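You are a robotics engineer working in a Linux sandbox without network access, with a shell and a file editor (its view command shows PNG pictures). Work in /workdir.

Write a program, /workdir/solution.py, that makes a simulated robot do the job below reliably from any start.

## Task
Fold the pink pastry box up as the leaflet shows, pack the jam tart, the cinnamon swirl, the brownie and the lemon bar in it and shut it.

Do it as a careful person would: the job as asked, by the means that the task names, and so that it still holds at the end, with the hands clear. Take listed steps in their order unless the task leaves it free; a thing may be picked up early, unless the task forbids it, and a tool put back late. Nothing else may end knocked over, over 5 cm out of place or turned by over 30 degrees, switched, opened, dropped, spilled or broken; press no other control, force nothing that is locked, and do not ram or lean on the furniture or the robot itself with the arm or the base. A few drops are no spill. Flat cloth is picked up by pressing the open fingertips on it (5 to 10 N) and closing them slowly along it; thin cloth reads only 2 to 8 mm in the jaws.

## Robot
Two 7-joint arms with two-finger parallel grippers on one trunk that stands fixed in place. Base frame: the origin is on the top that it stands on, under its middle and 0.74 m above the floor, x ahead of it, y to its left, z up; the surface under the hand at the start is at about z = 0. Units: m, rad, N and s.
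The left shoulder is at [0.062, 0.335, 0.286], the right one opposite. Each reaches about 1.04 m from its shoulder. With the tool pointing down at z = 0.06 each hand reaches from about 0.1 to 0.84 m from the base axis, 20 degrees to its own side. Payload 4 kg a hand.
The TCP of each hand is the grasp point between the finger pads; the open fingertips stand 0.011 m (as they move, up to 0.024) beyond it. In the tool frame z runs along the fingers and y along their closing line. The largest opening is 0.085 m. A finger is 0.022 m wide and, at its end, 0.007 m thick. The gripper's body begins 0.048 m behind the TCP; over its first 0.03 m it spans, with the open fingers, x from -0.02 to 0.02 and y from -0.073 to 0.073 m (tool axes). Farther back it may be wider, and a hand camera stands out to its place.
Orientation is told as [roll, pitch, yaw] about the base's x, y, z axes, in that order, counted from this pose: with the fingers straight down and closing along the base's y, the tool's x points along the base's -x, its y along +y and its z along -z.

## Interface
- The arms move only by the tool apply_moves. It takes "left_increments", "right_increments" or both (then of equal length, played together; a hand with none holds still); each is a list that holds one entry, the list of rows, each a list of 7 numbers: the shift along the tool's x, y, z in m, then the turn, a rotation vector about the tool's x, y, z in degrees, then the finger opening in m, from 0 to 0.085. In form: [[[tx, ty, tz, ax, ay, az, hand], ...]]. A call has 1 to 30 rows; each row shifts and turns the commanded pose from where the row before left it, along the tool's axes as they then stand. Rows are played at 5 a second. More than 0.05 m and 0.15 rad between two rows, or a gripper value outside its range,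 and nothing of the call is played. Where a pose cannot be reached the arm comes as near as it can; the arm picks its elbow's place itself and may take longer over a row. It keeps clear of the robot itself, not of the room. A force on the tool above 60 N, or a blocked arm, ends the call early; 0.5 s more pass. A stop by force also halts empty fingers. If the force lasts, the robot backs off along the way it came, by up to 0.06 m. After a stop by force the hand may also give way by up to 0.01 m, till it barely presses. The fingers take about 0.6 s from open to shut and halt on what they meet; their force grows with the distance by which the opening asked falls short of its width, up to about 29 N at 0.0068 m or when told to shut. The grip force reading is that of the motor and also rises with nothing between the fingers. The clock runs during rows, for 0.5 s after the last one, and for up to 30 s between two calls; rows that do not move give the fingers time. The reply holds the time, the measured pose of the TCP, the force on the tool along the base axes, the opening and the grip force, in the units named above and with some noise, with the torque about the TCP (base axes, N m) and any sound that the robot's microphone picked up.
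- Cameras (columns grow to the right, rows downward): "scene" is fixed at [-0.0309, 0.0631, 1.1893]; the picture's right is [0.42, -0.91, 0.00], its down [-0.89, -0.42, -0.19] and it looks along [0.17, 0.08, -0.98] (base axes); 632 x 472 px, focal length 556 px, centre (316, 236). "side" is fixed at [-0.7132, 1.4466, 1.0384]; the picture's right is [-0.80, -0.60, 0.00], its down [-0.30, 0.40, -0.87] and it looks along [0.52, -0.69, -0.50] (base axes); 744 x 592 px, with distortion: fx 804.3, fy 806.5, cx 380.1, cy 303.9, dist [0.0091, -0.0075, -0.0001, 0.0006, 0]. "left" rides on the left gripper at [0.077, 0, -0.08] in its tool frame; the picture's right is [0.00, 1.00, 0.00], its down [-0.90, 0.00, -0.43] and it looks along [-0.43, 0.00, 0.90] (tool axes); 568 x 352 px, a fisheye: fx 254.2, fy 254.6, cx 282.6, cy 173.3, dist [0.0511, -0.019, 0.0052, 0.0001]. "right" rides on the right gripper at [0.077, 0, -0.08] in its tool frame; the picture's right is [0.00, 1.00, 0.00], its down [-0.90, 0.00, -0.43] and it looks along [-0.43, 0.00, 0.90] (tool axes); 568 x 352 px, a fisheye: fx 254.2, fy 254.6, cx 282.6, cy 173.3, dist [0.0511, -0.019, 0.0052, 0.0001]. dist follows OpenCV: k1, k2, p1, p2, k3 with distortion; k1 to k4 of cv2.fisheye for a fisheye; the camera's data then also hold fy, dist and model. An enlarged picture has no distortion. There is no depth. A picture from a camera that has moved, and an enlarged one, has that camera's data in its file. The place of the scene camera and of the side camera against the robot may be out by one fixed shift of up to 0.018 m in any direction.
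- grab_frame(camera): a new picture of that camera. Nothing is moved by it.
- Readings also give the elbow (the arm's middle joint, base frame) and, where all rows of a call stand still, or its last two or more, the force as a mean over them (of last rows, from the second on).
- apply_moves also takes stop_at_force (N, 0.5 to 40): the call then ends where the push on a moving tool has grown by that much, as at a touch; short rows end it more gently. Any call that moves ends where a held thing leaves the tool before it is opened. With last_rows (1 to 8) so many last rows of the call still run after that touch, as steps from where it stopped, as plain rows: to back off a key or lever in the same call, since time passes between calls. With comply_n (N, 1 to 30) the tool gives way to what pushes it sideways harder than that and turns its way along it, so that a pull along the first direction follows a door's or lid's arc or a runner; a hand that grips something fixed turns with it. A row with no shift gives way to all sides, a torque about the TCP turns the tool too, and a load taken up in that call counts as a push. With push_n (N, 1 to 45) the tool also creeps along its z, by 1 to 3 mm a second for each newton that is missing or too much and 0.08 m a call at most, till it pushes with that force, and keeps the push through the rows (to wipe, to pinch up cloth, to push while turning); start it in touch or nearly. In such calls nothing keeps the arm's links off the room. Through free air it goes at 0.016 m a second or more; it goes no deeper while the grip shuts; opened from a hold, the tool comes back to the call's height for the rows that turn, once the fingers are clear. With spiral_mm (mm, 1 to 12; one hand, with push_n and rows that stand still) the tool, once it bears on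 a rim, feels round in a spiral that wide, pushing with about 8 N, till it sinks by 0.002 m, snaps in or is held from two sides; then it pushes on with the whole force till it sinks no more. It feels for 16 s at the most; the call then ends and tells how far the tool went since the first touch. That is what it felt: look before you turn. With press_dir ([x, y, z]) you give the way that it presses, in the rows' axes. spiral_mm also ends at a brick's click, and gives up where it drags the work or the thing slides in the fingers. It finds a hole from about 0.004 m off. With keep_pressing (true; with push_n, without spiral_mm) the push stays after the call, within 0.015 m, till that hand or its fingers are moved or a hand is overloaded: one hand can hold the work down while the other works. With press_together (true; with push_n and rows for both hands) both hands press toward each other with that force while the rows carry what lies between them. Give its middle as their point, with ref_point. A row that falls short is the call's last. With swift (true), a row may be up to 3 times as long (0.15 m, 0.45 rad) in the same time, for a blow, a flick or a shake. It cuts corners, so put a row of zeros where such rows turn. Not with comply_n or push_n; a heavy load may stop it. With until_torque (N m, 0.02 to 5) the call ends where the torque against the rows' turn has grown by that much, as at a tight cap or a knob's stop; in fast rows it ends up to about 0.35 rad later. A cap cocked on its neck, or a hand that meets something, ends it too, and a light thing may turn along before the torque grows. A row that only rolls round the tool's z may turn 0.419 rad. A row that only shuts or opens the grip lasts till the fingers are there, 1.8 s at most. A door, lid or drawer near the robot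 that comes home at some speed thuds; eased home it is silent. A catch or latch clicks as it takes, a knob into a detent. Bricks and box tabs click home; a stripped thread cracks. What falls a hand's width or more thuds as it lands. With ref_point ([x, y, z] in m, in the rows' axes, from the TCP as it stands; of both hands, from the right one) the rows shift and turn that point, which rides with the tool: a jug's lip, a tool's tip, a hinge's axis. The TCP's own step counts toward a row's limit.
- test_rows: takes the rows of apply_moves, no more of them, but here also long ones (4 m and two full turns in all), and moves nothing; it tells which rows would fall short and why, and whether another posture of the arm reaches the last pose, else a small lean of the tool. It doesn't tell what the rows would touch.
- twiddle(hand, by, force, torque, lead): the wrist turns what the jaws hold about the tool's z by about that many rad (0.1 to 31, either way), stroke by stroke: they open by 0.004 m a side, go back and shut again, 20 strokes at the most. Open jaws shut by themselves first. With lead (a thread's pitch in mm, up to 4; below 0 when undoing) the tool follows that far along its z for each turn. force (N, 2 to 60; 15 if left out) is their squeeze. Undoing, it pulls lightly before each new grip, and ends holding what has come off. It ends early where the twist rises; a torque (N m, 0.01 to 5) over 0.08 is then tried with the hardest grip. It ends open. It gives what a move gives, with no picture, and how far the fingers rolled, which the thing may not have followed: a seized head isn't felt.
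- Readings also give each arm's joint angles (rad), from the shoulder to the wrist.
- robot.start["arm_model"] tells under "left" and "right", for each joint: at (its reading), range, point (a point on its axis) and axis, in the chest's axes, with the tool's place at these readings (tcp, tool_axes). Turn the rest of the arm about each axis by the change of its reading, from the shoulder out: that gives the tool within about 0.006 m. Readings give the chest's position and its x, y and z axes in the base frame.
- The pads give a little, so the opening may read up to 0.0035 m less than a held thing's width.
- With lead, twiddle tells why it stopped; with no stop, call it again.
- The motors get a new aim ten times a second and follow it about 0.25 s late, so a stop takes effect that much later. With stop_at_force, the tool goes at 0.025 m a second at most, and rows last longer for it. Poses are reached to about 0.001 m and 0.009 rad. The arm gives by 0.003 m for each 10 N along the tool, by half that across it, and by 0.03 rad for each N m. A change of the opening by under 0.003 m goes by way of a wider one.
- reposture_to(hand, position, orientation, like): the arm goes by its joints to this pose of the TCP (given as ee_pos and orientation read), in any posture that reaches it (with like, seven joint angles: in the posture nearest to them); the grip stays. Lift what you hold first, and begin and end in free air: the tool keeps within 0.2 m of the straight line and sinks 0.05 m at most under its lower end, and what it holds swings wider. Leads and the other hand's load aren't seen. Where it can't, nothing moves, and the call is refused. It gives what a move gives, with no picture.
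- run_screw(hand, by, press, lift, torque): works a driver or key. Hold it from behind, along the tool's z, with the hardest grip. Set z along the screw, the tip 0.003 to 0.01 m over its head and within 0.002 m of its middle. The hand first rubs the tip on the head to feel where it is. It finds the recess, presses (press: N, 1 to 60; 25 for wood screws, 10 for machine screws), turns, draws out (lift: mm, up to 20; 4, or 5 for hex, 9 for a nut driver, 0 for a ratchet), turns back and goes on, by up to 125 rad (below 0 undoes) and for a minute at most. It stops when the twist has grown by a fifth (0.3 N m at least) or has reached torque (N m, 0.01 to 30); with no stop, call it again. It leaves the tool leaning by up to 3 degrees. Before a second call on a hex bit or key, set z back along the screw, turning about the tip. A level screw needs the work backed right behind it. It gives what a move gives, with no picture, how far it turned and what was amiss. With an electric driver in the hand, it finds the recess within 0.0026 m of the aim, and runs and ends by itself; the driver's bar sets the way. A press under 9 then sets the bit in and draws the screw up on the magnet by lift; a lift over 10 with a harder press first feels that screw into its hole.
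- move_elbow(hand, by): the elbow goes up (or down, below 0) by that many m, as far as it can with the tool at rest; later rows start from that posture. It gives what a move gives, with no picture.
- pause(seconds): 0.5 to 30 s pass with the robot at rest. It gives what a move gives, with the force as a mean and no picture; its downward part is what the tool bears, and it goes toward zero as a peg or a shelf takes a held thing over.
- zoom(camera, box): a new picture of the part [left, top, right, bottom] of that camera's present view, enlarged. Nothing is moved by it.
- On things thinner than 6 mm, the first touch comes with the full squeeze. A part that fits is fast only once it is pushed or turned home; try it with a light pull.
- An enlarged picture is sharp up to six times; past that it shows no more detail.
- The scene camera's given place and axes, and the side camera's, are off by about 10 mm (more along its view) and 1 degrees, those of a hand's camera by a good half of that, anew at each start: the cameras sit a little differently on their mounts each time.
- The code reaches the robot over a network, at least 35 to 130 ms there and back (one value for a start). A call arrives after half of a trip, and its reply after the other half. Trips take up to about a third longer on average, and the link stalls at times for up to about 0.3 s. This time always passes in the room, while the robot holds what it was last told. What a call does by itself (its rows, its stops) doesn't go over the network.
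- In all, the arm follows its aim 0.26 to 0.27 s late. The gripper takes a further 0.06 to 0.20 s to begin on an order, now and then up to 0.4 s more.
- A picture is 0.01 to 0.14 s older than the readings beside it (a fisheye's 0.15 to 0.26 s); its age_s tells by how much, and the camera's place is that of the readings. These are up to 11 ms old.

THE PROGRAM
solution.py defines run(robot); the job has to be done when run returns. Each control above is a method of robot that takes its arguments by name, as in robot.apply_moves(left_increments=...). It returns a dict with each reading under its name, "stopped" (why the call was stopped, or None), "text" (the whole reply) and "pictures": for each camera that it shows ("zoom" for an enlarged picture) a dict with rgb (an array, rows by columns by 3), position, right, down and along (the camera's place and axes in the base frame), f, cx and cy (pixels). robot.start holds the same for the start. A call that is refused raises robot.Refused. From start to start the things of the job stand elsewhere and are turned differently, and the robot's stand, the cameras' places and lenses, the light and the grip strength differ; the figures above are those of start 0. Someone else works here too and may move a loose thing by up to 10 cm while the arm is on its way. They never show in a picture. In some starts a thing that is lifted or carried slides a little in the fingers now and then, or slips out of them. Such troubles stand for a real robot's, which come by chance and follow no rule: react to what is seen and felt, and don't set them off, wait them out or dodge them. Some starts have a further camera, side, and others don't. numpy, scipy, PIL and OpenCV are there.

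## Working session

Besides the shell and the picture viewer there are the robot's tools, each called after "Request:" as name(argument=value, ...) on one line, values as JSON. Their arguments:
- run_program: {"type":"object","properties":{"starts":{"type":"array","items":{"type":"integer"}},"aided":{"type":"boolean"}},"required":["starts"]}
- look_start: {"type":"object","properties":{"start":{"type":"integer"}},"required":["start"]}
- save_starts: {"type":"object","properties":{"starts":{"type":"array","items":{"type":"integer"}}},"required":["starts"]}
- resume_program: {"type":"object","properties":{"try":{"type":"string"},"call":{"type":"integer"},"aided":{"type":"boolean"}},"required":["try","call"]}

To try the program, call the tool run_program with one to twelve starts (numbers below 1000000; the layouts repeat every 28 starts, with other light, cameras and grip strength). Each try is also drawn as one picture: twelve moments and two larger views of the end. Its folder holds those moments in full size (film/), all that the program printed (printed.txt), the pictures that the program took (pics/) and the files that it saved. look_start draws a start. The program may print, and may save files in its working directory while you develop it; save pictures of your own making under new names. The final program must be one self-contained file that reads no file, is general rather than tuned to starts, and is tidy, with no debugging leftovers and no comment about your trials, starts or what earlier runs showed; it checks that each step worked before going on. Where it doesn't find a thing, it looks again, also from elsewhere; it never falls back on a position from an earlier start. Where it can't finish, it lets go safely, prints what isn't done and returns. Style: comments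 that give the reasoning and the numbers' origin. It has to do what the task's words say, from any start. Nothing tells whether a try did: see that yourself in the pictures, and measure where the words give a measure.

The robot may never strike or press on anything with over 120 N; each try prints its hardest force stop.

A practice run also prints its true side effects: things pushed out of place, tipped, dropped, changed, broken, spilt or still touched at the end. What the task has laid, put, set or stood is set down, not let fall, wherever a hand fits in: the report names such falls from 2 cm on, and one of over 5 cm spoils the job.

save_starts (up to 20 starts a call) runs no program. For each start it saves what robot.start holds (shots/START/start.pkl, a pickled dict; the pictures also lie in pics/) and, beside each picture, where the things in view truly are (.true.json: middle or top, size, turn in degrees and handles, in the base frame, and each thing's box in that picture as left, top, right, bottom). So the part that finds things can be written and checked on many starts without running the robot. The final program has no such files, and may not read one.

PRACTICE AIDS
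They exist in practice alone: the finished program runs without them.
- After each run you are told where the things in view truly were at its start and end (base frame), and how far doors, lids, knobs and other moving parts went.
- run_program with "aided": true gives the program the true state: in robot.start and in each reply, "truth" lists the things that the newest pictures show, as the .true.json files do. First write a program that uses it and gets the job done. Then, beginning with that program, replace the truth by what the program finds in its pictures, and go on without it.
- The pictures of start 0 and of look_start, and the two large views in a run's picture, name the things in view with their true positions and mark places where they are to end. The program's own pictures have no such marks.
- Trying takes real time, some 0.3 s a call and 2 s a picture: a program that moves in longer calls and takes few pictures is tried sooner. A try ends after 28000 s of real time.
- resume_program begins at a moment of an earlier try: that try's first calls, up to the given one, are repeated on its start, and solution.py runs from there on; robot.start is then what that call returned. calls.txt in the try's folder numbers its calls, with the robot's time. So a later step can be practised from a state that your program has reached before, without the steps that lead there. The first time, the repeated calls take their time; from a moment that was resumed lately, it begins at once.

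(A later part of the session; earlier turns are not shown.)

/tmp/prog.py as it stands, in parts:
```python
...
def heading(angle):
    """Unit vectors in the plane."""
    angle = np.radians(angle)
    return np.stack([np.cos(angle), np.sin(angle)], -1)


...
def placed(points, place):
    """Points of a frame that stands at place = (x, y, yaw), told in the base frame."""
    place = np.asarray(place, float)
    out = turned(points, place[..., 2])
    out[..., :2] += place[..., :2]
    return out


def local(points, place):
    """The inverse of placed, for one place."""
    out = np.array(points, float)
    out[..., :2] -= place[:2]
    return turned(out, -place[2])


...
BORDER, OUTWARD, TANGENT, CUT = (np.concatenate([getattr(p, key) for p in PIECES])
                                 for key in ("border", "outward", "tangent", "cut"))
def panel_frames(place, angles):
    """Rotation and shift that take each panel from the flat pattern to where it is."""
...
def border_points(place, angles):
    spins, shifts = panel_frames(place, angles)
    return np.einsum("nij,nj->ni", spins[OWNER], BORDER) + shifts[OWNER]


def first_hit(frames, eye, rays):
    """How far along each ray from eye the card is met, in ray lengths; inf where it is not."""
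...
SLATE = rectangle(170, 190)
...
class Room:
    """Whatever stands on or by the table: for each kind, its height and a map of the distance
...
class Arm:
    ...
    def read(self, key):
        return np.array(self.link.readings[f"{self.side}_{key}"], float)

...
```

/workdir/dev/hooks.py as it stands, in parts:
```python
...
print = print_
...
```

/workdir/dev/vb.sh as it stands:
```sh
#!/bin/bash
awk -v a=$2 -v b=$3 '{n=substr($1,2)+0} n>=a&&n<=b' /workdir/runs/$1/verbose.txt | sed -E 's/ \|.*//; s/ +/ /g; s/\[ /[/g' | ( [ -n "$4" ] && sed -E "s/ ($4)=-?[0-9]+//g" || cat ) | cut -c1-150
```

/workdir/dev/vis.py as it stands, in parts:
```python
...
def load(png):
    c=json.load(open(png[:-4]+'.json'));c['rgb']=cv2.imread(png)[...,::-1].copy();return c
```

View /tmp/v.png

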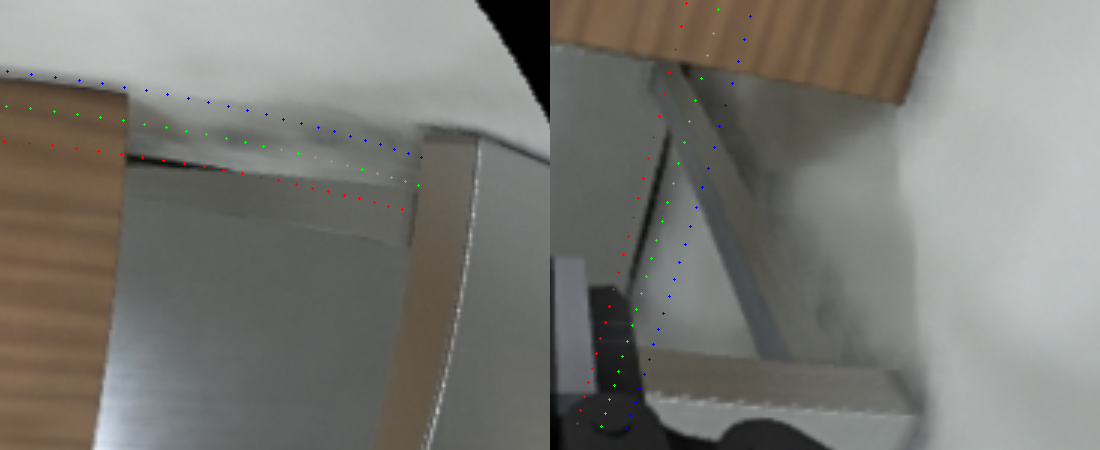

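```bash
cd /workdir && cat > /tmp/t.py <<'E'
exec(open('dev/plan_at.py').read())
R=pickle.load(open('dev/rooms0.pkl','rb'));G=Room.GRID
ims=[]
for s in range(28):
    r=R[s];pts=border_points(r['box'],np.zeros(15))[CUT];q=local(pts,r['slate'])[:,:2]
    depth=(np.array([85,95])-abs(q)).min(1)
    # least shift of the slate that frees the card
    best=min((next((d for d in range(0,120,2) if ((np.array([85,95])-abs(local(pts,r['slate']+np.append(d*heading(a),0))[:,:2])).min(1)<-0).all() and not (first_hit(panel_frames(r['box'],np.zeros(15)),np.array([200,0,1e6]),np.c_[placed(SLATE,r['slate']+np.append(d*heading(a),0)),np.zeros(4)]-[200,0,1e6])<9).any()),999),a) for a in range(0,360,15))
    print(s,'wall',int(G.xy[r['free']][:,0].max()),'depth',round(depth.max()),best if best[0] else '',end=' | ')
E
python3 /tmp/t.py; echo; grep -E "survey|choose|look-|look|INSP" runs/053_start34/log.txt | head -12 | cut -c1-150;  dev/vb.sh 053_start34 18 60 '[A-Za-z]+' | grep -E "drag|press|touch|feel" | cut -c1-100 | head -16
```

```text
0 wall 660 depth -102  | 1 wall 665 depth -148  | 2 wall 670 depth -84  | 3 wall 655 depth -153  | 4 wall 650 depth -54  | 5 wall 675 depth -183  | 6 wall 645 depth 14 (22, 270) | 7 wall 670 depth -80  | 8 wall 665 depth -48  | 9 wall 590 depth 17 (18, 255) | 10 wall 555 depth -11  | 11 wall 625 depth -66  | 12 wall 660 depth -36  | 13 wall 670 depth -15  | 14 wall 655 depth -11  | 15 wall 660 depth 7 (10, 225) | 16 wall 675 depth -139  | 17 wall 655 depth -8  | 18 wall 665 depth -4  | 19 wall 675 depth -26  | 20 wall 655 depth -60  | 21 wall 670 depth -52  | 22 wall 670 depth -33  | 23 wall 550 depth -43  | 24 wall 650 depth -61  | 25 wall 650 depth -80  | 26 wall 600 depth -104  | 27 wall 605 depth -55  | 
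[31 #16]   look-search rlrrll err [ 0.7  0.7 -0.5]  | 
[31 #16] survey [214.6  -8.8 -92.5] slate [ 285 -255  132] [array([ 282, -312,  138]), array([ 226, -248,   54]), array([ 296, -192,    0]), array([ 3
[31 #16] choose left side l [360.   0.] hold [58. -5. 90. 12.] [214.6  -8.8 -92.5] -> [314.6  31.2 -92.5] (1.3s)
[66 #24]   look l FAILED bel [102] err [-20.4  27.3  -0.5]  | 
[66 #24]   look-search l err [0.2 0.5 0.3]  | 
[66 #24] choose left side l [360.   0.] hold [58. -5. 90. 12.] [225.5  -9.3 -91.7] -> [325.5  30.7 -91.7] (1.0s)
[82 #31]   look l FAILED bel [188] err [-37.8  34.2  -0.7]  | 
[82 #31]   look-search l err [ 0.8 -0.1 -0.6]  | 
[82 #31] choose left side l [360.   0.] hold [58. -5. 90. 12.] [228.9  -8.8 -91.6] -> [328.9  31.2 -91.6] (1.2s)
[100 #38]   look l FAILED bel [190] err [-38.3  36.6  -0.6]  | 
[100 #38]   look-search l err [ 0.4  0.  -0.6]  | 
[100 #38] choose left side l [360.   0.] hold [58. -5. 90. 12.] [230.   -8.4 -91.6] -> [330.   31.6 -91.6] (1.0s)
#19 56 drag l [53.6 220.7 13.4] F [0. -0.5 -0.1] g 0.0/26 
#20 58 touch_dow l [52.9 220.7 1.9] F [0. -0.7 0.6] g 0.0/26 STOP
#21 60 drag l [53. 220.9 1.2] F [-7.2 -6.4 22.9] g 0.0/26 
#26 72 drag l [-0.7 200.4 13. ] F [-0.5 0.7 0.2] g 0.0/26 
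#27 74 touch_dow l [-0.7 200.7 2. ] F [-0.8 -0.6 0.6] g 0.0/26 STOP
#28 76 drag l [-0.7 200.7 1.5] F [-4.9 -6.1 24.1] g 0.0/26 
#33 90 drag l [4. 199.9 13.5] F [-0.6 0.9 -0.2] g 0.0/26 
#34 92 touch_dow l [3.1 200.1 1.9] F [0.3 0. 1.4] g 0.0/26 STOP
#35 94 drag l [3.2 200.2 1.4] F [-5.1 -5.1 22.7] g 0.0/26 
#40 106 drag l [2.5 200.4 14.4] F [-0. 0.2 -0.5] g 0.0/26 
#41 109 touch_dow l [2.3 200.9 1.9] F [0.4 -0.5 0.6] g 0.0/26 STOP
#42 110 drag l [2.3 200.9 1.4] F [-6.7 -6.7 23.9] g 0.0/26 
#47 122 drag l [2.1 200.5 12.8] F [-0.3 -0.2 -0.1] g 0.0/27 
#48 125 touch_dow l [2.3 200.6 2. ] F [0.4 0.3 0.2] g 0.0/26 STOP
#49 126 drag l [2.3 200.6 1.5] F [-5.6 -5.7 23.8] g 0.0/26 
#54 138 drag l [3. 199.8 125.5] F [0.2 -0.1 0.3] g 0.0/26 
```

```bash
cd /workdir && grep -B7 "MOVED pastry box leaflet" runs/053_start84/log.txt | cut -c1-170;  grep -E "^#2(5[0-9]|6[0-9]|7[0-3]) " runs/053_start84/verbose.txt | sed 's/ \[.*F/ F/; s/\] g.*|/]/' | cut -c1-110; echo; grep -B3 -A6 "met something" runs/053_start39/log.txt | cut -c1-170; dev/vb.sh 053_start39 196 228 | grep -v "rise\|travel" | sed 's/[RL]s=[0-9]* //g' | cut -c1-120
```

```text
[622 #253] choose right back ear l [270.   0.] hold [-22. -30.  90.  12.] [446.1  55.9   8.3] -> stay (0.1s)
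[629 #256]   look r err [-0.8 -0.   0.3]  | 
[636 #260]   look r err [-2.  -0.1 -0.1]  | 
[672 #272]   INSPECT r err [-0.2 -0.2  0.3] | Rbe=83 Lbe=80 | 
[672 #272] == get hold of the lid real 1101
[672 #272] choose flap l [270.   0.] hold [ -5. 160.   0.  12.] [446.8  55.8   8.3] -> [446.8 -24.2 -11.7] (3.2s)
[672 #272]  leg l [81.5  0.  90. ] 5/5 (0.0s)
[680 #273]    MOVED pastry box leaflet [360. 596. 133.] -> [343. 598. 133.] -95.0 0
#250 618 travel l F [ 0.2 -0.8  0.3] [304 452 382] q [  3  -7  26  99   3  88 -43]
#251 620 park l F [-0.2  0.3  0.1] [304 452 382] q [-26  -6   1  98   0  88 -39]
#252 622 travel r F [ 0.3 -0.2  0.6] [371 159 183] q [  59   42    3   67   -3   71 -115]
#254 626 travel r F [-0.1  0.   0.5] [428  23 148] q [  39   32    3   95  -16   48 -108]
#255 629 travel l F [ 0.8 -0.1 -0.4] [546 174 150] q [  11   36  -10   86    7   58 -122]
#257 631 sink r F [-0.7  0.3  0.2] [429  21  95] q [  37   37    1   98  -17   40 -106]
#258 634 sink r F [-0.2 -0.7  0.4] [429  23  33] q [  36   44   -1  100  -19   32 -103]
#259 636 pin r F [-4.9 -2.4 15.9] [428  23  27] q [  37   45   -1  100  -19   31 -103]
#262 637 sink l F [-0.9 -0.6 -0.8] [547 175  96] q [  12   41   -9   89    8   50 -122]
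#263 640 sink l F [-0.6 -0.   0.4] [547 172  50] q [  13   45   -8   92    8   44 -122]
#264 646 move l F [-0.5  0.7  0.3] [483 105  49] q [  23   42   -7   99    7   40 -132]
#265 655 fold l F [-0.1  0.6 -0.2] [484 105  49] q [  23   42   -7   99    7   39 -132]
#266 658 move l F [-0.2 -0.6 -0.1] [494 166  50] q [  15   41   -8  102    9   38 -126]
#267 659 rise l F [-0.2 -0.1  0. ] [492 166 150] q [  13   31  -11   97    7   53 -125]
#268 661 rise r F [-0.5 -0.4  0.5] [429  21 143] q [  39   33    3   95  -16   48 -107]
#269 664 travel l F [ 0.5 -0.7 -0.4] [300 453 377] q [ -14   -7   12  100    2   87 -121]
#270 670 travel r F [-0.7  1.6 -0.6] [513  35 179] q [ 20  49 -41  66  31  75  61]
#271 672 views_of r F [0.1 0.2 0.6] [512  35 180] q [ 33  44 -13  67  10  71  75]
#273 680 travel r F [-0.6  0.3 -0.3] [ 305 -456  380] q [-10  -6  16  98   1  87  79]

[472 #192]   look rl err [ 0.6  2.  -0.4]  | 
[480 #197]   look rl err [ 1.3  2.7 -0.5]  | 
[497 #208]    TXT stopped in row 2 (right hand): the held thing left the tool; the commanded pose is now the measured one
[530 #227] PRINT While trying to lock the inner wall: the right hand met something.
[537 #231]   INSPECT r err [-0.4  0.5 -0.1] | Rs=86 Ls=86 Rfe=85 Lfe=85 F=52 T=50 I=62 Rbe=-5 Lbe=-5 | 
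[544 #234]   INSPECT rr err [-0.4  0.5 -0.1] | Rs=86 Ls=86 Rfe=85 Lfe=85 F=52 T=50 I=62 Rbe=-5 Lbe=-5 | I+4
[544 #234] choose front wall l [0. 0.] hold [ -6.4  61.4 315.   22. ] [327.3  66.1  44.9] -> stay (0.0s)
[558 #240]   look lr err [-0.3  0.7 -0.2]  | 
[565 #245]   look lr err [-0.5  1.3 -0. ]  | 
[593 #262]    TXT heard: click, click
#199 482 sink r [-0.8 -162.4 78.9] F [-0.3 -0. 0.3] g 60.5/0 
#200 483 sink r [0.9 -161.8 66. ] F [-0.1 0.3 -0.6] g 60.5/0 
#201 486 move r [1.4 -118.9 78.2] F [-0.2 0.5 -0.5] g 60.5/0 Rfe=85 Lfe=84 F=58 T=56 I=4 Rbe=-5 Lbe=-5 
#202 488 move r [0.6 -83. 78.5] F [-0.4 -0.7 1. ] g 60.5/0 Rfe=88 Lfe=87 F=76 T=64 I=5 Rbe=-5 Lbe=-5 
#203 490 move r [1.6 -71.3 70.3] F [0.3 -0.7 0.2] g 66.5/0 Rfe=88 F=80 T=74 I=8 Rbe=-5 Lbe=-5 
#204 491 move r [2. -67.4 56. ] F [0.2 0.1 0.4] g 66.5/0 Lfe=92 F=81 T=88 I=12 Rbe=-5 Lbe=-5 
#205 492 move r [1.8 -62.7 46.5] F [0.6 -1. 2.3] g 64.1/1 F=86 T=92 I=16 Rbe=-5 Lbe=-5 
#206 494 move r [1.6 -48.6 45.4] F [0.2 -0.9 0.1] g 36.9/2 I=17 Rbe=-5 Lbe=-5 
#207 496 move r [1.7 -50. 30.8] F [-0.1 -2.8 1.2] g 35.2/3 T=102 I=26 Rbe=-5 Lbe=-5 
#208 497 move r [2.2 -55.7 24.1] F [-0.1 2.1 0.6] g 27.1/0 T=101 I=46 Rbe=-5 Lbe=-5 STOP
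#209 498 move r [1.7 -54. 17.2] F [0.8 0.4 1.7] g 27.1/0 T=101 I=49 Rbe=-5 Lbe=-5 
#210 499 move r [1.1 -57.3 18.1] F [0.8 -1.1 -0.8] g 20.0/2 T=101 I=58 Rbe=-5 Lbe=-5 
#211 501 move r [1.1 -59.8 17.9] F [-0.4 3.8 -0.9] g 16.9/18 T=96 I=68 Rbe=-5 Lbe=-5 
#212 503 move r [1.3 -60.4 17.6] F [-1.8 9.3 10.1] g 16.4/19 T=95 I=70 Rbe=-5 Lbe=-5 
#213 505 move r [0.5 -60.5 8.7] F [-0.6 2.9 2.9] g 21.3/2 
#214 507 move r [0.7 -57.6 17.9] F [-1.1 -1.6 0.6] g 21.5/1 T=94 I=65 Rbe=-5 Lbe=-5 
#215 509 move r [0.6 -61.2 17.9] F [-0.3 2.7 0.5] g 14.5/18 T=86 I=82 Rbe=-5 Lbe=-5 
#216 510 move r [-0. -62.3 16. ] F [-2.6 2.2 8.2] g 12.0/14 T=79 I=93 Rbe=-5 Lbe=-5 
#217 513 move r [-0.2 -58.1 10.5] F [-0.8 -0.3 0.4] g 20.4/1 T=77 I=96 Rbe=-5 Lbe=-5 
#218 515 move r [0.5 -56.8 17.7] F [0.4 -5. -0.7] g 21.6/3 b=3 T=77 I=96 Rbe=-5 Lbe=-5 B=3 
#219 516 move r [0.9 -63.5 17.6] F [-2.2 -4.3 0.8] g 7.9/10 b=3 T=73 I=105 Rbe=-5 Lbe=-5 B=3 
#220 518 move r [1.1 -64. 13.6] F [-0.4 -3.6 0.4] g 7.9/10 T=73 I=105 Rbe=-5 Lbe=-5 
#221 520 move r [0.3 -57.1 13.2] F [-0.2 -6.2 0.2] g 22.1/3 T=73 I=106 Rbe=-5 Lbe=-5 
#222 522 move r [-0. -59.3 65.7] F [-0.4 0.2 0.5] g 20.3/0 Rfe=86 Lfe=86 F=52 T=55 I=58 Rbe=-5 Lbe=-5 
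#223 523 perform r [-0.2 -59.6 65.3] F [0.3 -0.7 0.6] g 0.0/18 
#224 525 perform r [0.3 -58.6 59.8] F [-0.4 0.1 -0.6] g 0.0/18 Rfe=87 Lfe=87 F=52 T=56 I=60 Rbe=-5 Lbe=-5 STOP
#225 527 perform r [0.4 -58.2 56.5] F [-4. 0.1 15.6] g 0.0/12 F=53 T=52 I=65 Rbe=-5 Lbe=-5 
#226 529 move r [-0.3 -62.9 58.8] F [0.7 0.1 0.4] g 21.0/0 Rfe=93 Lfe=93 F=57 T=52 I=63 Rbe=-5 Lbe=-5 
#227 530 move r [-0.9 -63.2 57.7] F [-0.6 -0.8 1.7] g 21.0/0 Rfe=94 Lfe=94 F=57 T=50 I=66 Rbe=-5 Lbe=-5 STOP
```

```bash
cd /workdir; ls; wc -l src/*; cat src/a_geo.py src/b_view.py
```

```text
__pycache__
dev
pics
runs
shots
solution.py
src
start0
   205 src/a_geo.py
   313 src/b_view.py
   131 src/c_room.py
   279 src/d_arm.py
   329 src/e_plan.py
   361 src/f_folds.py
   380 src/g_job.py
  1998 total
"""Fold the pink pastry box as its leaflet shows, pack four pastries and shut it.

Lengths are in mm and angles in degrees, except where the robot's interface is called.

The box frame has its origin under the middle of the base panel, u to the right and v toward
the lid. Every fold is written in that frame, for a holder hand, which pins the box to the
table, and a worker hand. A planner finds a place on the table where both hands can do the
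fold, and the box is slid there first. The hand cameras measure the box before and after
every fold.
"""
import collections
import contextlib
import copy
import itertools
import re

import cv2
import numpy as np
from scipy import ndimage
from scipy.sparse import coo_matrix
from scipy.sparse.csgraph import dijkstra
from scipy.spatial.transform import Rotation


class Trouble(Exception):
    """Something went other than planned; the step in hand may be tried again."""


class OutOfReach(Trouble):
    """An arm cannot do it from here; the box has to stand elsewhere."""


class GiveUp(Exception):
    """The job cannot be finished."""


# ---------------------------------------------------------------------------- geometry

UP = np.array([0.0, 0.0, 1.0])


def rotation(vector):
    """Matrices for rotation vectors given in degrees; any leading dimensions."""
    vector = np.asarray(vector, float)
    flat = Rotation.from_rotvec(np.radians(vector.reshape(-1, 3))).as_matrix()
    return flat.reshape(vector.shape + (3,))


def heading(angle):
    """Unit vectors in the plane."""
    angle = np.radians(angle)
    return np.stack([np.cos(angle), np.sin(angle)], -1)


def bearing(vector):
    vector = np.asarray(vector)
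    return np.degrees(np.arctan2(vector[..., 1], vector[..., 0]))


def wrap(angle):
    return (angle + 180) % 360 - 180


def length(vector):
    return np.linalg.norm(vector, axis=-1)


def turned(points, angle):
    """Points (x, y, ...) turned about the vertical; further columns are kept."""
    points = np.asarray(points, float)
    c, s = np.cos(np.radians(angle)), np.sin(np.radians(angle))
    x, y = points[..., 0], points[..., 1]
    out = np.empty(np.broadcast(x, c).shape + points.shape[-1:])
    out[...] = points
    out[..., 0], out[..., 1] = c * x - s * y, s * x + c * y
    return out


def placed(points, place):
    """Points of a frame that stands at place = (x, y, yaw), told in the base frame."""
    place = np.asarray(place, float)
    out = turned(points, place[..., 2])
    out[..., :2] += place[..., :2]
    return out


def local(points, place):
    """The inverse of placed, for one place."""
    out = np.array(points, float)
    out[..., :2] -= place[:2]
    return turned(out, -place[2])


def rectangle(width, depth):
    return np.array([[-1, -1], [1, -1], [1, 1], [-1, 1]]) * [width / 2, depth / 2]


def along_outline(corners, spacing):
    """Evenly spaced points on the sides of a polygon, with the number of each one's side."""
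    points, sides = [], []
    for side, (a, b) in enumerate(zip(corners, np.roll(corners, -1, 0))):
        count = max(1, int(length(b - a) / spacing))
        points.append(a + np.outer((np.arange(count) + 0.5) / count, b - a))
        sides += [side] * count
    return np.vstack(points), np.array(sides)


# ---------------------------------------------------------------------------- the box

CARD = 1.7
WALL = 54.0


def mirrored(corners):
    return [(-u, v) for u, v in corners]


def symmetric(right_half):
    """A panel from the corners of its right half; its first side is the crease."""
    return mirrored(right_half[:1]) + right_half + mirrored(right_half[:0:-1])


# The die cut, measured in rectified close-ups of the flat blank: name -> (the panel that it
# hangs on, its corners). Each outline begins with the crease. An angle of 0 is flat, 90 is
# the leaflet's finished fold. Parents come before their children. The base's own angle is its
# tilt about the back crease, for the tray rears up when the lid is pressed to the table.
SIDE = [(81, -64.5), (81, 64.5), (135, 64.5), (135, -64.5)]
BACK_EAR = [(83, 64.5), (135, 64.5), (135, 102), (125, 122.5), (83, 122.5)]
FRONT_EAR = [(u, -v) for u, v in BACK_EAR]
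WING = [(77.6, 126), (77.6, 243), (123, 225), (123, 177), (117, 155), (101, 135)]
PANELS = {
    "base": (None, symmetric([(81, 67), (81, -67)])),
    "right side": ("base", SIDE),
    "left side": ("base", mirrored(SIDE)),
    "right front ear": ("right side", FRONT_EAR),
    "left front ear": ("left side", mirrored(FRONT_EAR)),
    "front wall": ("base", symmetric([(81, -67), (81, -121)])),
    "wall top": ("front wall", symmetric([(79, -121), (79, -126)])),
    "inner wall": ("wall top", symmetric([(79, -126), (77.5, -179.5)])),
    "right back ear": ("right side", BACK_EAR),
    "left back ear": ("left side", mirrored(BACK_EAR)),
    "back wall": ("base", symmetric([(81, 67), (81, 121)])),
    "lid": ("back wall", symmetric([(77.6, 121), (77.6, 248)])),
    "right wing": ("lid", WING),
    "left wing": ("lid", mirrored(WING)),
    "flap": ("lid", symmetric([(75, 248), (61, 294)])),
}
NAMES = list(PANELS)
INDEX = {name: i for i, name in enumerate(NAMES)}


class Panel:
    """One flat piece of the blank, with sample points along its border."""

    def __init__(self, name):
        parent, corners = PANELS[name]
        self.parent = INDEX.get(parent)
        self.corners = np.array([(u, v, CARD / 2) for u, v in corners])
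        middle = self.corners.mean(0)
        sides = np.roll(self.corners, -1, 0) - self.corners
        sides /= length(sides)[:, None]
        normals = np.cross(sides, UP)
        self.normals = normals * np.sign(((self.corners - middle) * normals).sum(1))[:, None]
        # The axis is signed so that a positive angle lifts the panel off the table.
        self.axis = np.cross(UP, self.normals[0])
        self.border, side = along_outline(self.corners, 6)
        self.outward, self.tangent = self.normals[side], sides[side]
        self.cut = side > 0

    def covers(self, points, inset):
        return (((points[..., None, :] - self.corners) * self.normals).sum(-1) < -inset).all(-1)


PIECES = [Panel(name) for name in NAMES]
for piece, other in itertools.permutations(PIECES, 2):
    piece.cut &= ~other.covers(piece.border + 0.5 * piece.outward, 0)
OWNER = np.concatenate([np.full(len(p.border), i) for i, p in enumerate(PIECES)])
BORDER, OUTWARD, TANGENT, CUT = (np.concatenate([getattr(p, key) for p in PIECES])
                                 for key in ("border", "outward", "tangent", "cut"))


def panel_frames(place, angles):
    """Rotation and shift that take each panel from the flat pattern to where it is."""
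    turns = rotation([p.axis * a for p, a in zip(PIECES, angles)])
    table, frames = (rotation(UP * place[2]), np.array([place[0], place[1], 0.0])), []
    for piece, turn in zip(PIECES, turns):
        spin, shift = table if piece.parent is None else frames[piece.parent]
        frames.append((spin @ turn, shift + spin @ (piece.corners[0] - turn @ piece.corners[0])))
    return tuple(np.array(part) for part in zip(*frames))


def border_points(place, angles):
    spins, shifts = panel_frames(place, angles)
    return np.einsum("nij,nj->ni", spins[OWNER], BORDER) + shifts[OWNER]


def first_hit(frames, eye, rays):
    """How far along each ray from eye the card is met, in ray lengths; inf where it is not."""
    nearest = np.full(len(rays), np.inf)
    for piece, spin, shift in zip(PIECES, *frames):
        start, way = (eye - shift) @ spin, rays @ spin
        reach = (CARD / 2 - start[2]) / np.where(abs(way[:, 2]) < 1e-9, 1e-9, way[:, 2])
        hit = (reach > 0) & piece.covers(start + reach[:, None] * way, -0.3)
        nearest[hit] = np.minimum(nearest, reach)[hit]
    return nearest


# ---------------------------------------------------------------------------- pictures

def ramp(value, low, high):
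    return np.clip((value - low) / (high - low), 0, 1)


class View:
    """A picture with its camera and with maps of the colours that matter."""

    # The table's wood as log(red / green) and log(blue / green) under white light. It fills
    # much of every picture, so it serves as the grey card that takes out the colour cast.
    WOOD = np.array([0.235, -0.33])

    def __init__(self, picture, side, mount, laden=False):
        self.picture, self.side, self.mount, self.laden = picture, side, mount, laden
        logs = np.log(np.asarray(picture["rgb"], np.float32)[..., :3] + 4)
        red, blue = logs[..., 0] - logs[..., 1], logs[..., 2] - logs[..., 1]
        light = logs.mean(-1)
        woody = (abs(red - self.WOOD[0]) < 0.15) & (abs(blue - self.WOOD[1]) < 0.17) & (light > 3.7)
        cast, self.level = np.zeros(2), 4.6
        if woody.mean() > 0.03:
            cast = np.array([np.median(red[woody]), np.median(blue[woody])]) - self.WOOD
            self.level = np.median(light[woody])
        self.red, self.blue = red - np.float32(cast[0]), blue - np.float32(cast[1])
        self.light = light - np.float32(self.level)
        # Hues of nearly black pixels are noise. The grippers are about as dark as a deep shadow.
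        self.coloured, self.lit = ramp(self.light, -1.7, -1.4), ramp(self.light, -1.1, -0.8)
        # red + blue is about 0 for wood and greys, 0.2 for glaring and 0.45 for shaded pink.
        self.pink = (ramp(self.red + self.blue, 0.03, 0.4) * ramp(self.blue, -0.12, -0.02)
                     * ramp(self.red, 0.9, 0.75) * self.coloured)   # jam is redder
        self.wood = (ramp(self.red - self.blue, 0.3, 0.42) * ramp(self.red + self.blue, 0.16, 0.08)
                     * ramp(self.red, 0.08, 0.15) * ramp(self.blue, -0.62, -0.52) * self.coloured)
        self.slate = (ramp(self.red, 0.12, 0.06) * ramp(abs(self.blue), 0.25, 0.15)
                      * ramp(self.light, 0.1, -0.1) * self.lit)

    def pastry_colours(self):
        """Maps of the pastries' colours. Crust has the hue of the wood, but a stronger one."""
        red, blue = self.red, self.blue
        lemon = ramp(-blue - 1.5 * red, 0.2, 0.45)
        jam = ramp(red + blue, 0.45, 0.65) * ramp(red, 0.6, 0.75)
        crust = ramp(red - blue, 0.64, 0.78) * ramp(blue, -0.25, -0.35) * (1 - lemon)
        chocolate = (ramp(red, 0.08, 0.16) * ramp(red, 0.6, 0.5) * ramp(red + blue, -0.05, 0.02)
                     * ramp(blue, -0.02, -0.08) * ramp(self.light, 0.1, -0.1))
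        cake = np.max([lemon, jam, crust, chocolate], 0)
        # Glossy jam may glare in any shade from red to white, so it is told by what it is not.
        filling = 1 - np.max([lemon, crust, self.slate, self.wood], 0)
        return {"lemon": lemon, "crust": crust, "chocolate": chocolate, "filling": filling, "cake": cake}

    def pose(self, mount=None):
        """The camera's place and axes (rows), corrected by how it sits on its mount."""
        mount = self.mount if mount is None else mount
        axes = np.array([self.picture[key] for key in ("right", "down", "along")], float)
        return 1000 * np.asarray(self.picture["position"]) + mount[:3] @ axes, rotation(mount[3:]) @ axes

    def pixel(self, points, mount=None):
        """Array column and row of base frame points; far outside for points out of view."""
        eye, axes = self.pose(mount)
        x, y, z = np.moveaxis((points - eye) @ axes.T, -1, 0)
        lens = self.picture
        off = np.hypot(x, y) + 1e-9
        angle = np.arctan2(off, z)
        k = np.append(lens.get("dist", []), np.zeros(5))
        if lens.get("model") == "fisheye":
            radius, seen = angle * np.polyval([k[3], k[2], k[1], k[0], 1], angle ** 2), angle < 1.08
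        else:
            slope = np.tan(np.minimum(angle, 1))
            radius, seen = slope * np.polyval([k[4], k[1], k[0], 1], slope ** 2), angle < 0.8
        spot = np.stack([lens["cx"] - 0.5 + lens["f"] * radius * x / off,
                         lens["cy"] - 0.5 + lens.get("fy", lens["f"]) * radius * y / off], -1)
        return np.where(seen[..., None], spot, -1e3)

    def inside(self, spots, border=0):
        rows, columns = self.pink.shape
        return ((spots > border) & (spots < np.array([columns, rows]) - 1 - border)).all(-1)

    @staticmethod
    def sample(image, spots):
        return ndimage.map_coordinates(image, [spots[..., 1], spots[..., 0]], order=1)


class Map:
    """A grid of square cells on a level plane; rows run along x and columns along y."""

    def __init__(self, low, high, cell):
        self.low, self.cell = np.array(low, float), cell
        axes = [np.arange(a, b, cell) for a, b in zip(low, high)]
        self.xy = np.stack(np.meshgrid(*axes, indexing="ij"), -1)

    def spots(self, view, height):
        return view.pixel(np.dstack([self.xy, np.full(self.xy.shape[:2], height)]))

    def drawn(self, polygons):
        image = np.zeros(self.xy.shape[:2], np.uint8)
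        for corners in polygons:
            cells = (corners[:, :2] - self.low) / self.cell
            cv2.fillPoly(image, [np.round(16 * cells[:, ::-1]).astype(np.int32)], 1, shift=4)
        return image.astype(np.float32)

    def distances(self, taken):
        """How far each cell is from the border of the taken ones; below 0 inside."""
        return self.cell * (ndimage.distance_transform_edt(~taken) - ndimage.distance_transform_edt(taken))

    def match(self, polygons, yaws, bands):
        """Best place (x, y, yaw) of a shape, and its scores there. Each band (image, inner, outer)
        scores the image's mean between those distances from the outline, which are negative inside."""
        half = self.cell * np.ceil((max(length(p[:, :2]).max() for p in polygons) + bands[-1][2]) / self.cell)
        stamp = Map((-half, -half), (half + self.cell / 2,) * 2, self.cell)
        best = (-np.inf,)
        for yaw in yaws:
            depth = stamp.distances(stamp.drawn([turned(p, yaw) for p in polygons]) > 0)
            masks = [(inner <= depth) & (depth <= outer) for _, inner, outer in bands]
            scores = np.array([cv2.filter2D(np.float32(band[0]), -1, mask / mask.sum(), borderType=cv2.BORDER_CONSTANT)
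                               for band, mask in zip(bands, masks)])
            # Smoothing picks the middle where the best score is a plateau.
            total = ndimage.gaussian_filter(scores.sum(0), 2 / self.cell)
            at = np.unravel_index(total.argmax(), total.shape)
            if total[at] > best[0]:
                best = (total[at], np.append(self.xy[at], yaw), scores[:, at[0], at[1]])
        return best[1:]


class Tracker:
    """Kalman filter over the box's place, its fold angles and the two hand cameras' mounts.

    The card's cut edges show where pink ends: against the table, or at the grey corrugation
    of the edge itself. Since the blank's size is known, a few pictures from different hand
    poses also tell how the cameras sit, which the brief gives only to some 6 mm and 0.6 deg.
    """

    PLACE, FOLDS = slice(0, 3), slice(3, 3 + len(NAMES))
    MOUNT = {"left": slice(FOLDS.stop, FOLDS.stop + 6), "right": slice(FOLDS.stop + 6, FOLDS.stop + 12)}

    def __init__(self):
        self.state = np.zeros(self.MOUNT["right"].stop)
        self.cover = np.diag(np.square([10, 10, 3] + [0.01] * len(NAMES) + [6, 6, 8, 0.7, 0.7, 0.7] * 2))
        self.loose = np.zeros(len(self.state), bool)

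    @property
    def place(self):
        return self.state[self.PLACE].copy()

    @property
    def angles(self):
        return self.state[self.FOLDS].copy()

    def angle(self, name):
        return self.angles[INDEX[name]]

    def spread(self, name):
        """The standard deviation of a fold's angle."""
        return np.sqrt(self.cover.diagonal()[self.FOLDS][INDEX[name]])

    def mount(self, side):
        """A live window on the state, so that pictures taken earlier profit as it improves."""
        return self.state[self.MOUNT[side]]

    def _reset(self, index, value, spread):
        self.state[index] = value
        self.cover[index, :] = self.cover[:, index] = 0
        self.cover[index, index] = spread ** 2

    def expect_place(self, place, spread):
        """The box has been handled, which may also have bent the folds that are not locked."""
        for index, sigma in enumerate((spread, spread, spread / 2)):
            self._reset(index, place[index], sigma)
        self.cover += np.diag(2.5 ** 2 * self.loose)

    def expect_angles(self, angles, spread):
        for name, angle in angles.items():
            self._reset(self.FOLDS.start + INDEX[name], angle, spread)
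            self.loose[self.FOLDS.start + INDEX[name]] = spread > 1

    def _spots(self, view, state, chosen, face):
        spins, shifts = panel_frames(state[self.PLACE], state[self.FOLDS])
        owner = OWNER[chosen]
        points = np.einsum("nij,nj->ni", spins[owner], BORDER[chosen] + face[:, None] * UP)
        return view.pixel(points + shifts[owner], state[self.MOUNT[view.side]])

    def _edges(self, view, state):
        """The border samples that should show as an end of pink: their numbers, the face of the
        card that is turned to the camera, their pixels and outward normals in the picture."""
        mount = state[self.MOUNT[view.side]]
        frames = panel_frames(state[self.PLACE], state[self.FOLDS])
        spins, eye = frames[0][OWNER], view.pose(mount)[0]
        points, outward, tangent = (np.einsum("nij,nj->ni", spins, v) for v in (BORDER, OUTWARD, TANGENT))
        points += frames[1][OWNER]
        face = np.sign(((eye - points) * spins[:, :, 2]).sum(1)) * CARD / 2
        points += face[:, None] * spins[:, :, 2]
        rays = points - eye
        across = np.cross(rays, tangent)
        across *= (np.sign((across * outward).sum(1)) / (length(across) + 1e-9))[:, None]
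        # About 3 pixels to either side, the model must show card within, and nothing nearer.
        aside = across * length(rays)[:, None] * 3 / view.picture["f"]
        within, beyond = (first_hit(frames, eye, rays + s * aside) for s in (-1, 1))
        clear = first_hit(frames, eye, rays) > 1 - 4 / length(rays)
        spots = view.pixel(points, mount)
        # Against other card, only a cut edge that is turned to the camera shows.
        flutes = CUT & ((outward * rays).sum(1) < -0.5 * length(rays)) & (beyond > 1 + 6 / length(rays))
        good = clear & (within > 0.92) & np.isfinite(within) & (flutes | np.isinf(beyond)) & view.inside(spots, 6)
        normals = view.pixel(points + aside / 3, mount) - spots
        chosen = np.flatnonzero(good)
        return chosen, face[chosen], spots[chosen], (normals / (length(normals)[:, None] + 1e-9))[chosen]

    @staticmethod
    def _falls(view, spots, normals, reach):
        """Offset and strength of the clearest fall in pinkness near each spot."""
        steps = np.arange(-reach - 1.5, reach + 1.51, 0.5)
        lines = spots[:, None] + steps[:, None] * normals[:, None]
        sideways = normals[:, None, ::-1] * [1, -1]
        profile = sum(view.sample(view.pink, lines + s * sideways) for s in (-1.5, 0, 1.5)) / 3
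        fall = profile[:, :-4] - profile[:, 4:]
        steps = steps[2:-2]
        peak = (fall * (1 - 0.3 * abs(steps) / reach))[:, 1:-1].argmax(1) + 1
        before, top, after = (fall[np.arange(len(fall)), peak + k] for k in (-1, 0, 1))
        shift = np.clip((after - before) / (2 * np.maximum(2 * top - before - after, 1e-3)), -1, 1)
        # A hand in front of the card also ends the pink, but neither table nor card comes after.
        beyond = spots + (steps[peak] + 4)[:, None] * normals
        return steps[peak] + 0.5 * shift, top * (view.sample(view.wood + view.pink, beyond) > 0.35)

    def _fit(self, view, reaches):
        """Take in one picture, unless it shows too few of the expected edges. Returns how many
        it shows, less half of those that it should show and does not."""
        state, prior = self.state.copy(), np.linalg.inv(self.cover)
        for reach in reaches:
            chosen, face, spots, normals = self._edges(view, state)
            if len(chosen) < 30:
                return 0
            offset, strength = self._falls(view, spots, normals, reach)
            # Samples that crowd on the same few pixels share one vote.
            vote = 1 / ramp(length(spots - spots[:, None]), 5, 0).sum(1)
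            slopes = np.zeros((len(chosen), len(state) + 1))
            for index in np.r_[:self.FOLDS.stop, self.MOUNT[view.side]]:
                if self.cover[index, index] > 1e-3:
                    moved = state.copy()
                    moved[index] += 0.05
                    slopes[:, index] = ((self._spots(view, moved, chosen, face) - spots) * normals).sum(1) / 0.05
            slopes[abs(slopes) > 100] = 0
            slopes[:, -1] = 1   # blur moves all edges outward alike, by a fraction of a pixel
            step = np.zeros(len(state) + 1)
            for scale in (reach / 2, reach / 3, max(reach / 5, 0.6)):
                miss = offset - slopes @ step
                # Neighbouring samples err together, so each counts as if good to 1.5 pixels.
                weight = vote * ramp(strength, 0.12, 0.3) / (1 + (miss / scale) ** 2) ** 2 / 1.5 ** 2
                known = slopes.T @ (weight[:, None] * slopes) + np.diag(np.append(0 * state, 4))
                known[:-1, :-1] += prior
                pull = slopes.T @ (weight * offset) + np.append(prior @ (self.state - state), 0)
                step = np.linalg.solve(known, pull)
            state += step[:-1]
        shown = (strength > 0.18) & (abs(offset - slopes @ step) < 1.3)
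        unhidden = np.min([view.sample(view.wood + view.pink, spots + s * normals) for s in (-4, 4)], 0) > 0.35
        found, missing = vote[shown].sum(), vote[~shown & unhidden].sum()
        if found < max(12, 0.7 * missing):
            return 0
        self.state[:] = state
        self.cover = np.linalg.inv(known)[:-1, :-1]
        return found - missing / 2

    def _silhouette(self, view):
        """The panels' corners, cast on the table along the camera's rays."""
        eye = view.pose()[0]
        corners = [piece.corners @ spin.T + shift
                   for piece, spin, shift in zip(PIECES, *panel_frames(self.place, self.angles))]
        return [eye + (c - eye) * eye[2] / np.maximum(eye[2] - c[:, 2:], 20) for c in corners]

    def _belied(self, view):
        """The area, in square cm, in which a picture contradicts the estimate: card that juts out
        of its silhouette, or table within. Pastries can pass for wood, in the box or in the hand.
        Only steep rays count, for flat ones magnify, and meet the pink drawings on the leaflet."""
        grid, panels, eye = Map(self.place[:2] - 400, self.place[:2] + 400, 2.5), self._silhouette(view), view.pose()[0]
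        spots, card = grid.spots(view, 0), grid.drawn(panels) > 0
        plain = (view.sample(view.lit, spots) > 0.9) & (length(grid.xy - eye[:2]) < 1.2 * eye[2])
        pink = plain & (view.sample(view.pink, spots) > 0.4)
        jutting = ndimage.binary_propagation(card, mask=pink | card) & ~ndimage.binary_dilation(card, iterations=2)
        bare = plain & (view.sample(view.wood, spots) > 0.6) & ndimage.binary_erosion(card, iterations=2)
        bare &= ~ndimage.binary_dilation(grid.drawn(panels[:1]), iterations=8) & (not view.laden)
        return ndimage.binary_opening(jutting | bare).sum() * grid.cell ** 2 / 100

    def _seek(self, views, grid, yaws):
        """Put the estimate where the silhouette matches best; several views need a flat blank."""
        pink = wood = 0
        for view in views:
            spots = grid.spots(view, 0)
            pink, wood = pink + view.sample(view.pink, spots), wood + view.sample(view.wood, spots)
        evidence = (pink - wood) / (pink + wood + 0.3)
        # The silhouette changes a little with the place, hence the second round.
        for _ in range(2):
            panels = [local(corners, self.place) for corners in self._silhouette(views[0])]
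            self.expect_place(grid.match(panels, yaws, [(evidence, -np.inf, 0), (-evidence, 0, 25)])[0], 8)
            yaws = self.place[2] + np.arange(-6, 7, 2)

    def explain(self, views, guesses=({},), search=None):
        """Fit each guess at the fold angles to the pictures, and go on with the one that accounts
        for most edges; the first wins a tie. With search = (grid, yaws), the box is sought there.
        If every guess is belied by more than a thumb's area, nothing is changed."""
        before = best = copy.deepcopy(self)
        top_score = 0
        for rank, angles in enumerate(guesses):
            self.become(before)
            self.expect_angles(angles, 6)
            if search:
                self._seek(views, *search)
            edges = sum(self._fit(view, (9, 6, 4, 2.5, 2) if search else (7, 4, 2.5, 2)) for view in views)
            belied = np.median([self._belied(view) for view in views if view.pose()[0][2] > 170] or [0])
            score = edges - 2 * belied - 4 * (rank > 0)
            if belied < 12 and score > top_score:
                top_score, best = score, copy.deepcopy(self)
        self.become(best)
        return best is not before

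    def become(self, other):
        self.state[:], self.cover, self.loose = other.state, other.cover.copy(), other.loose.copy()
```

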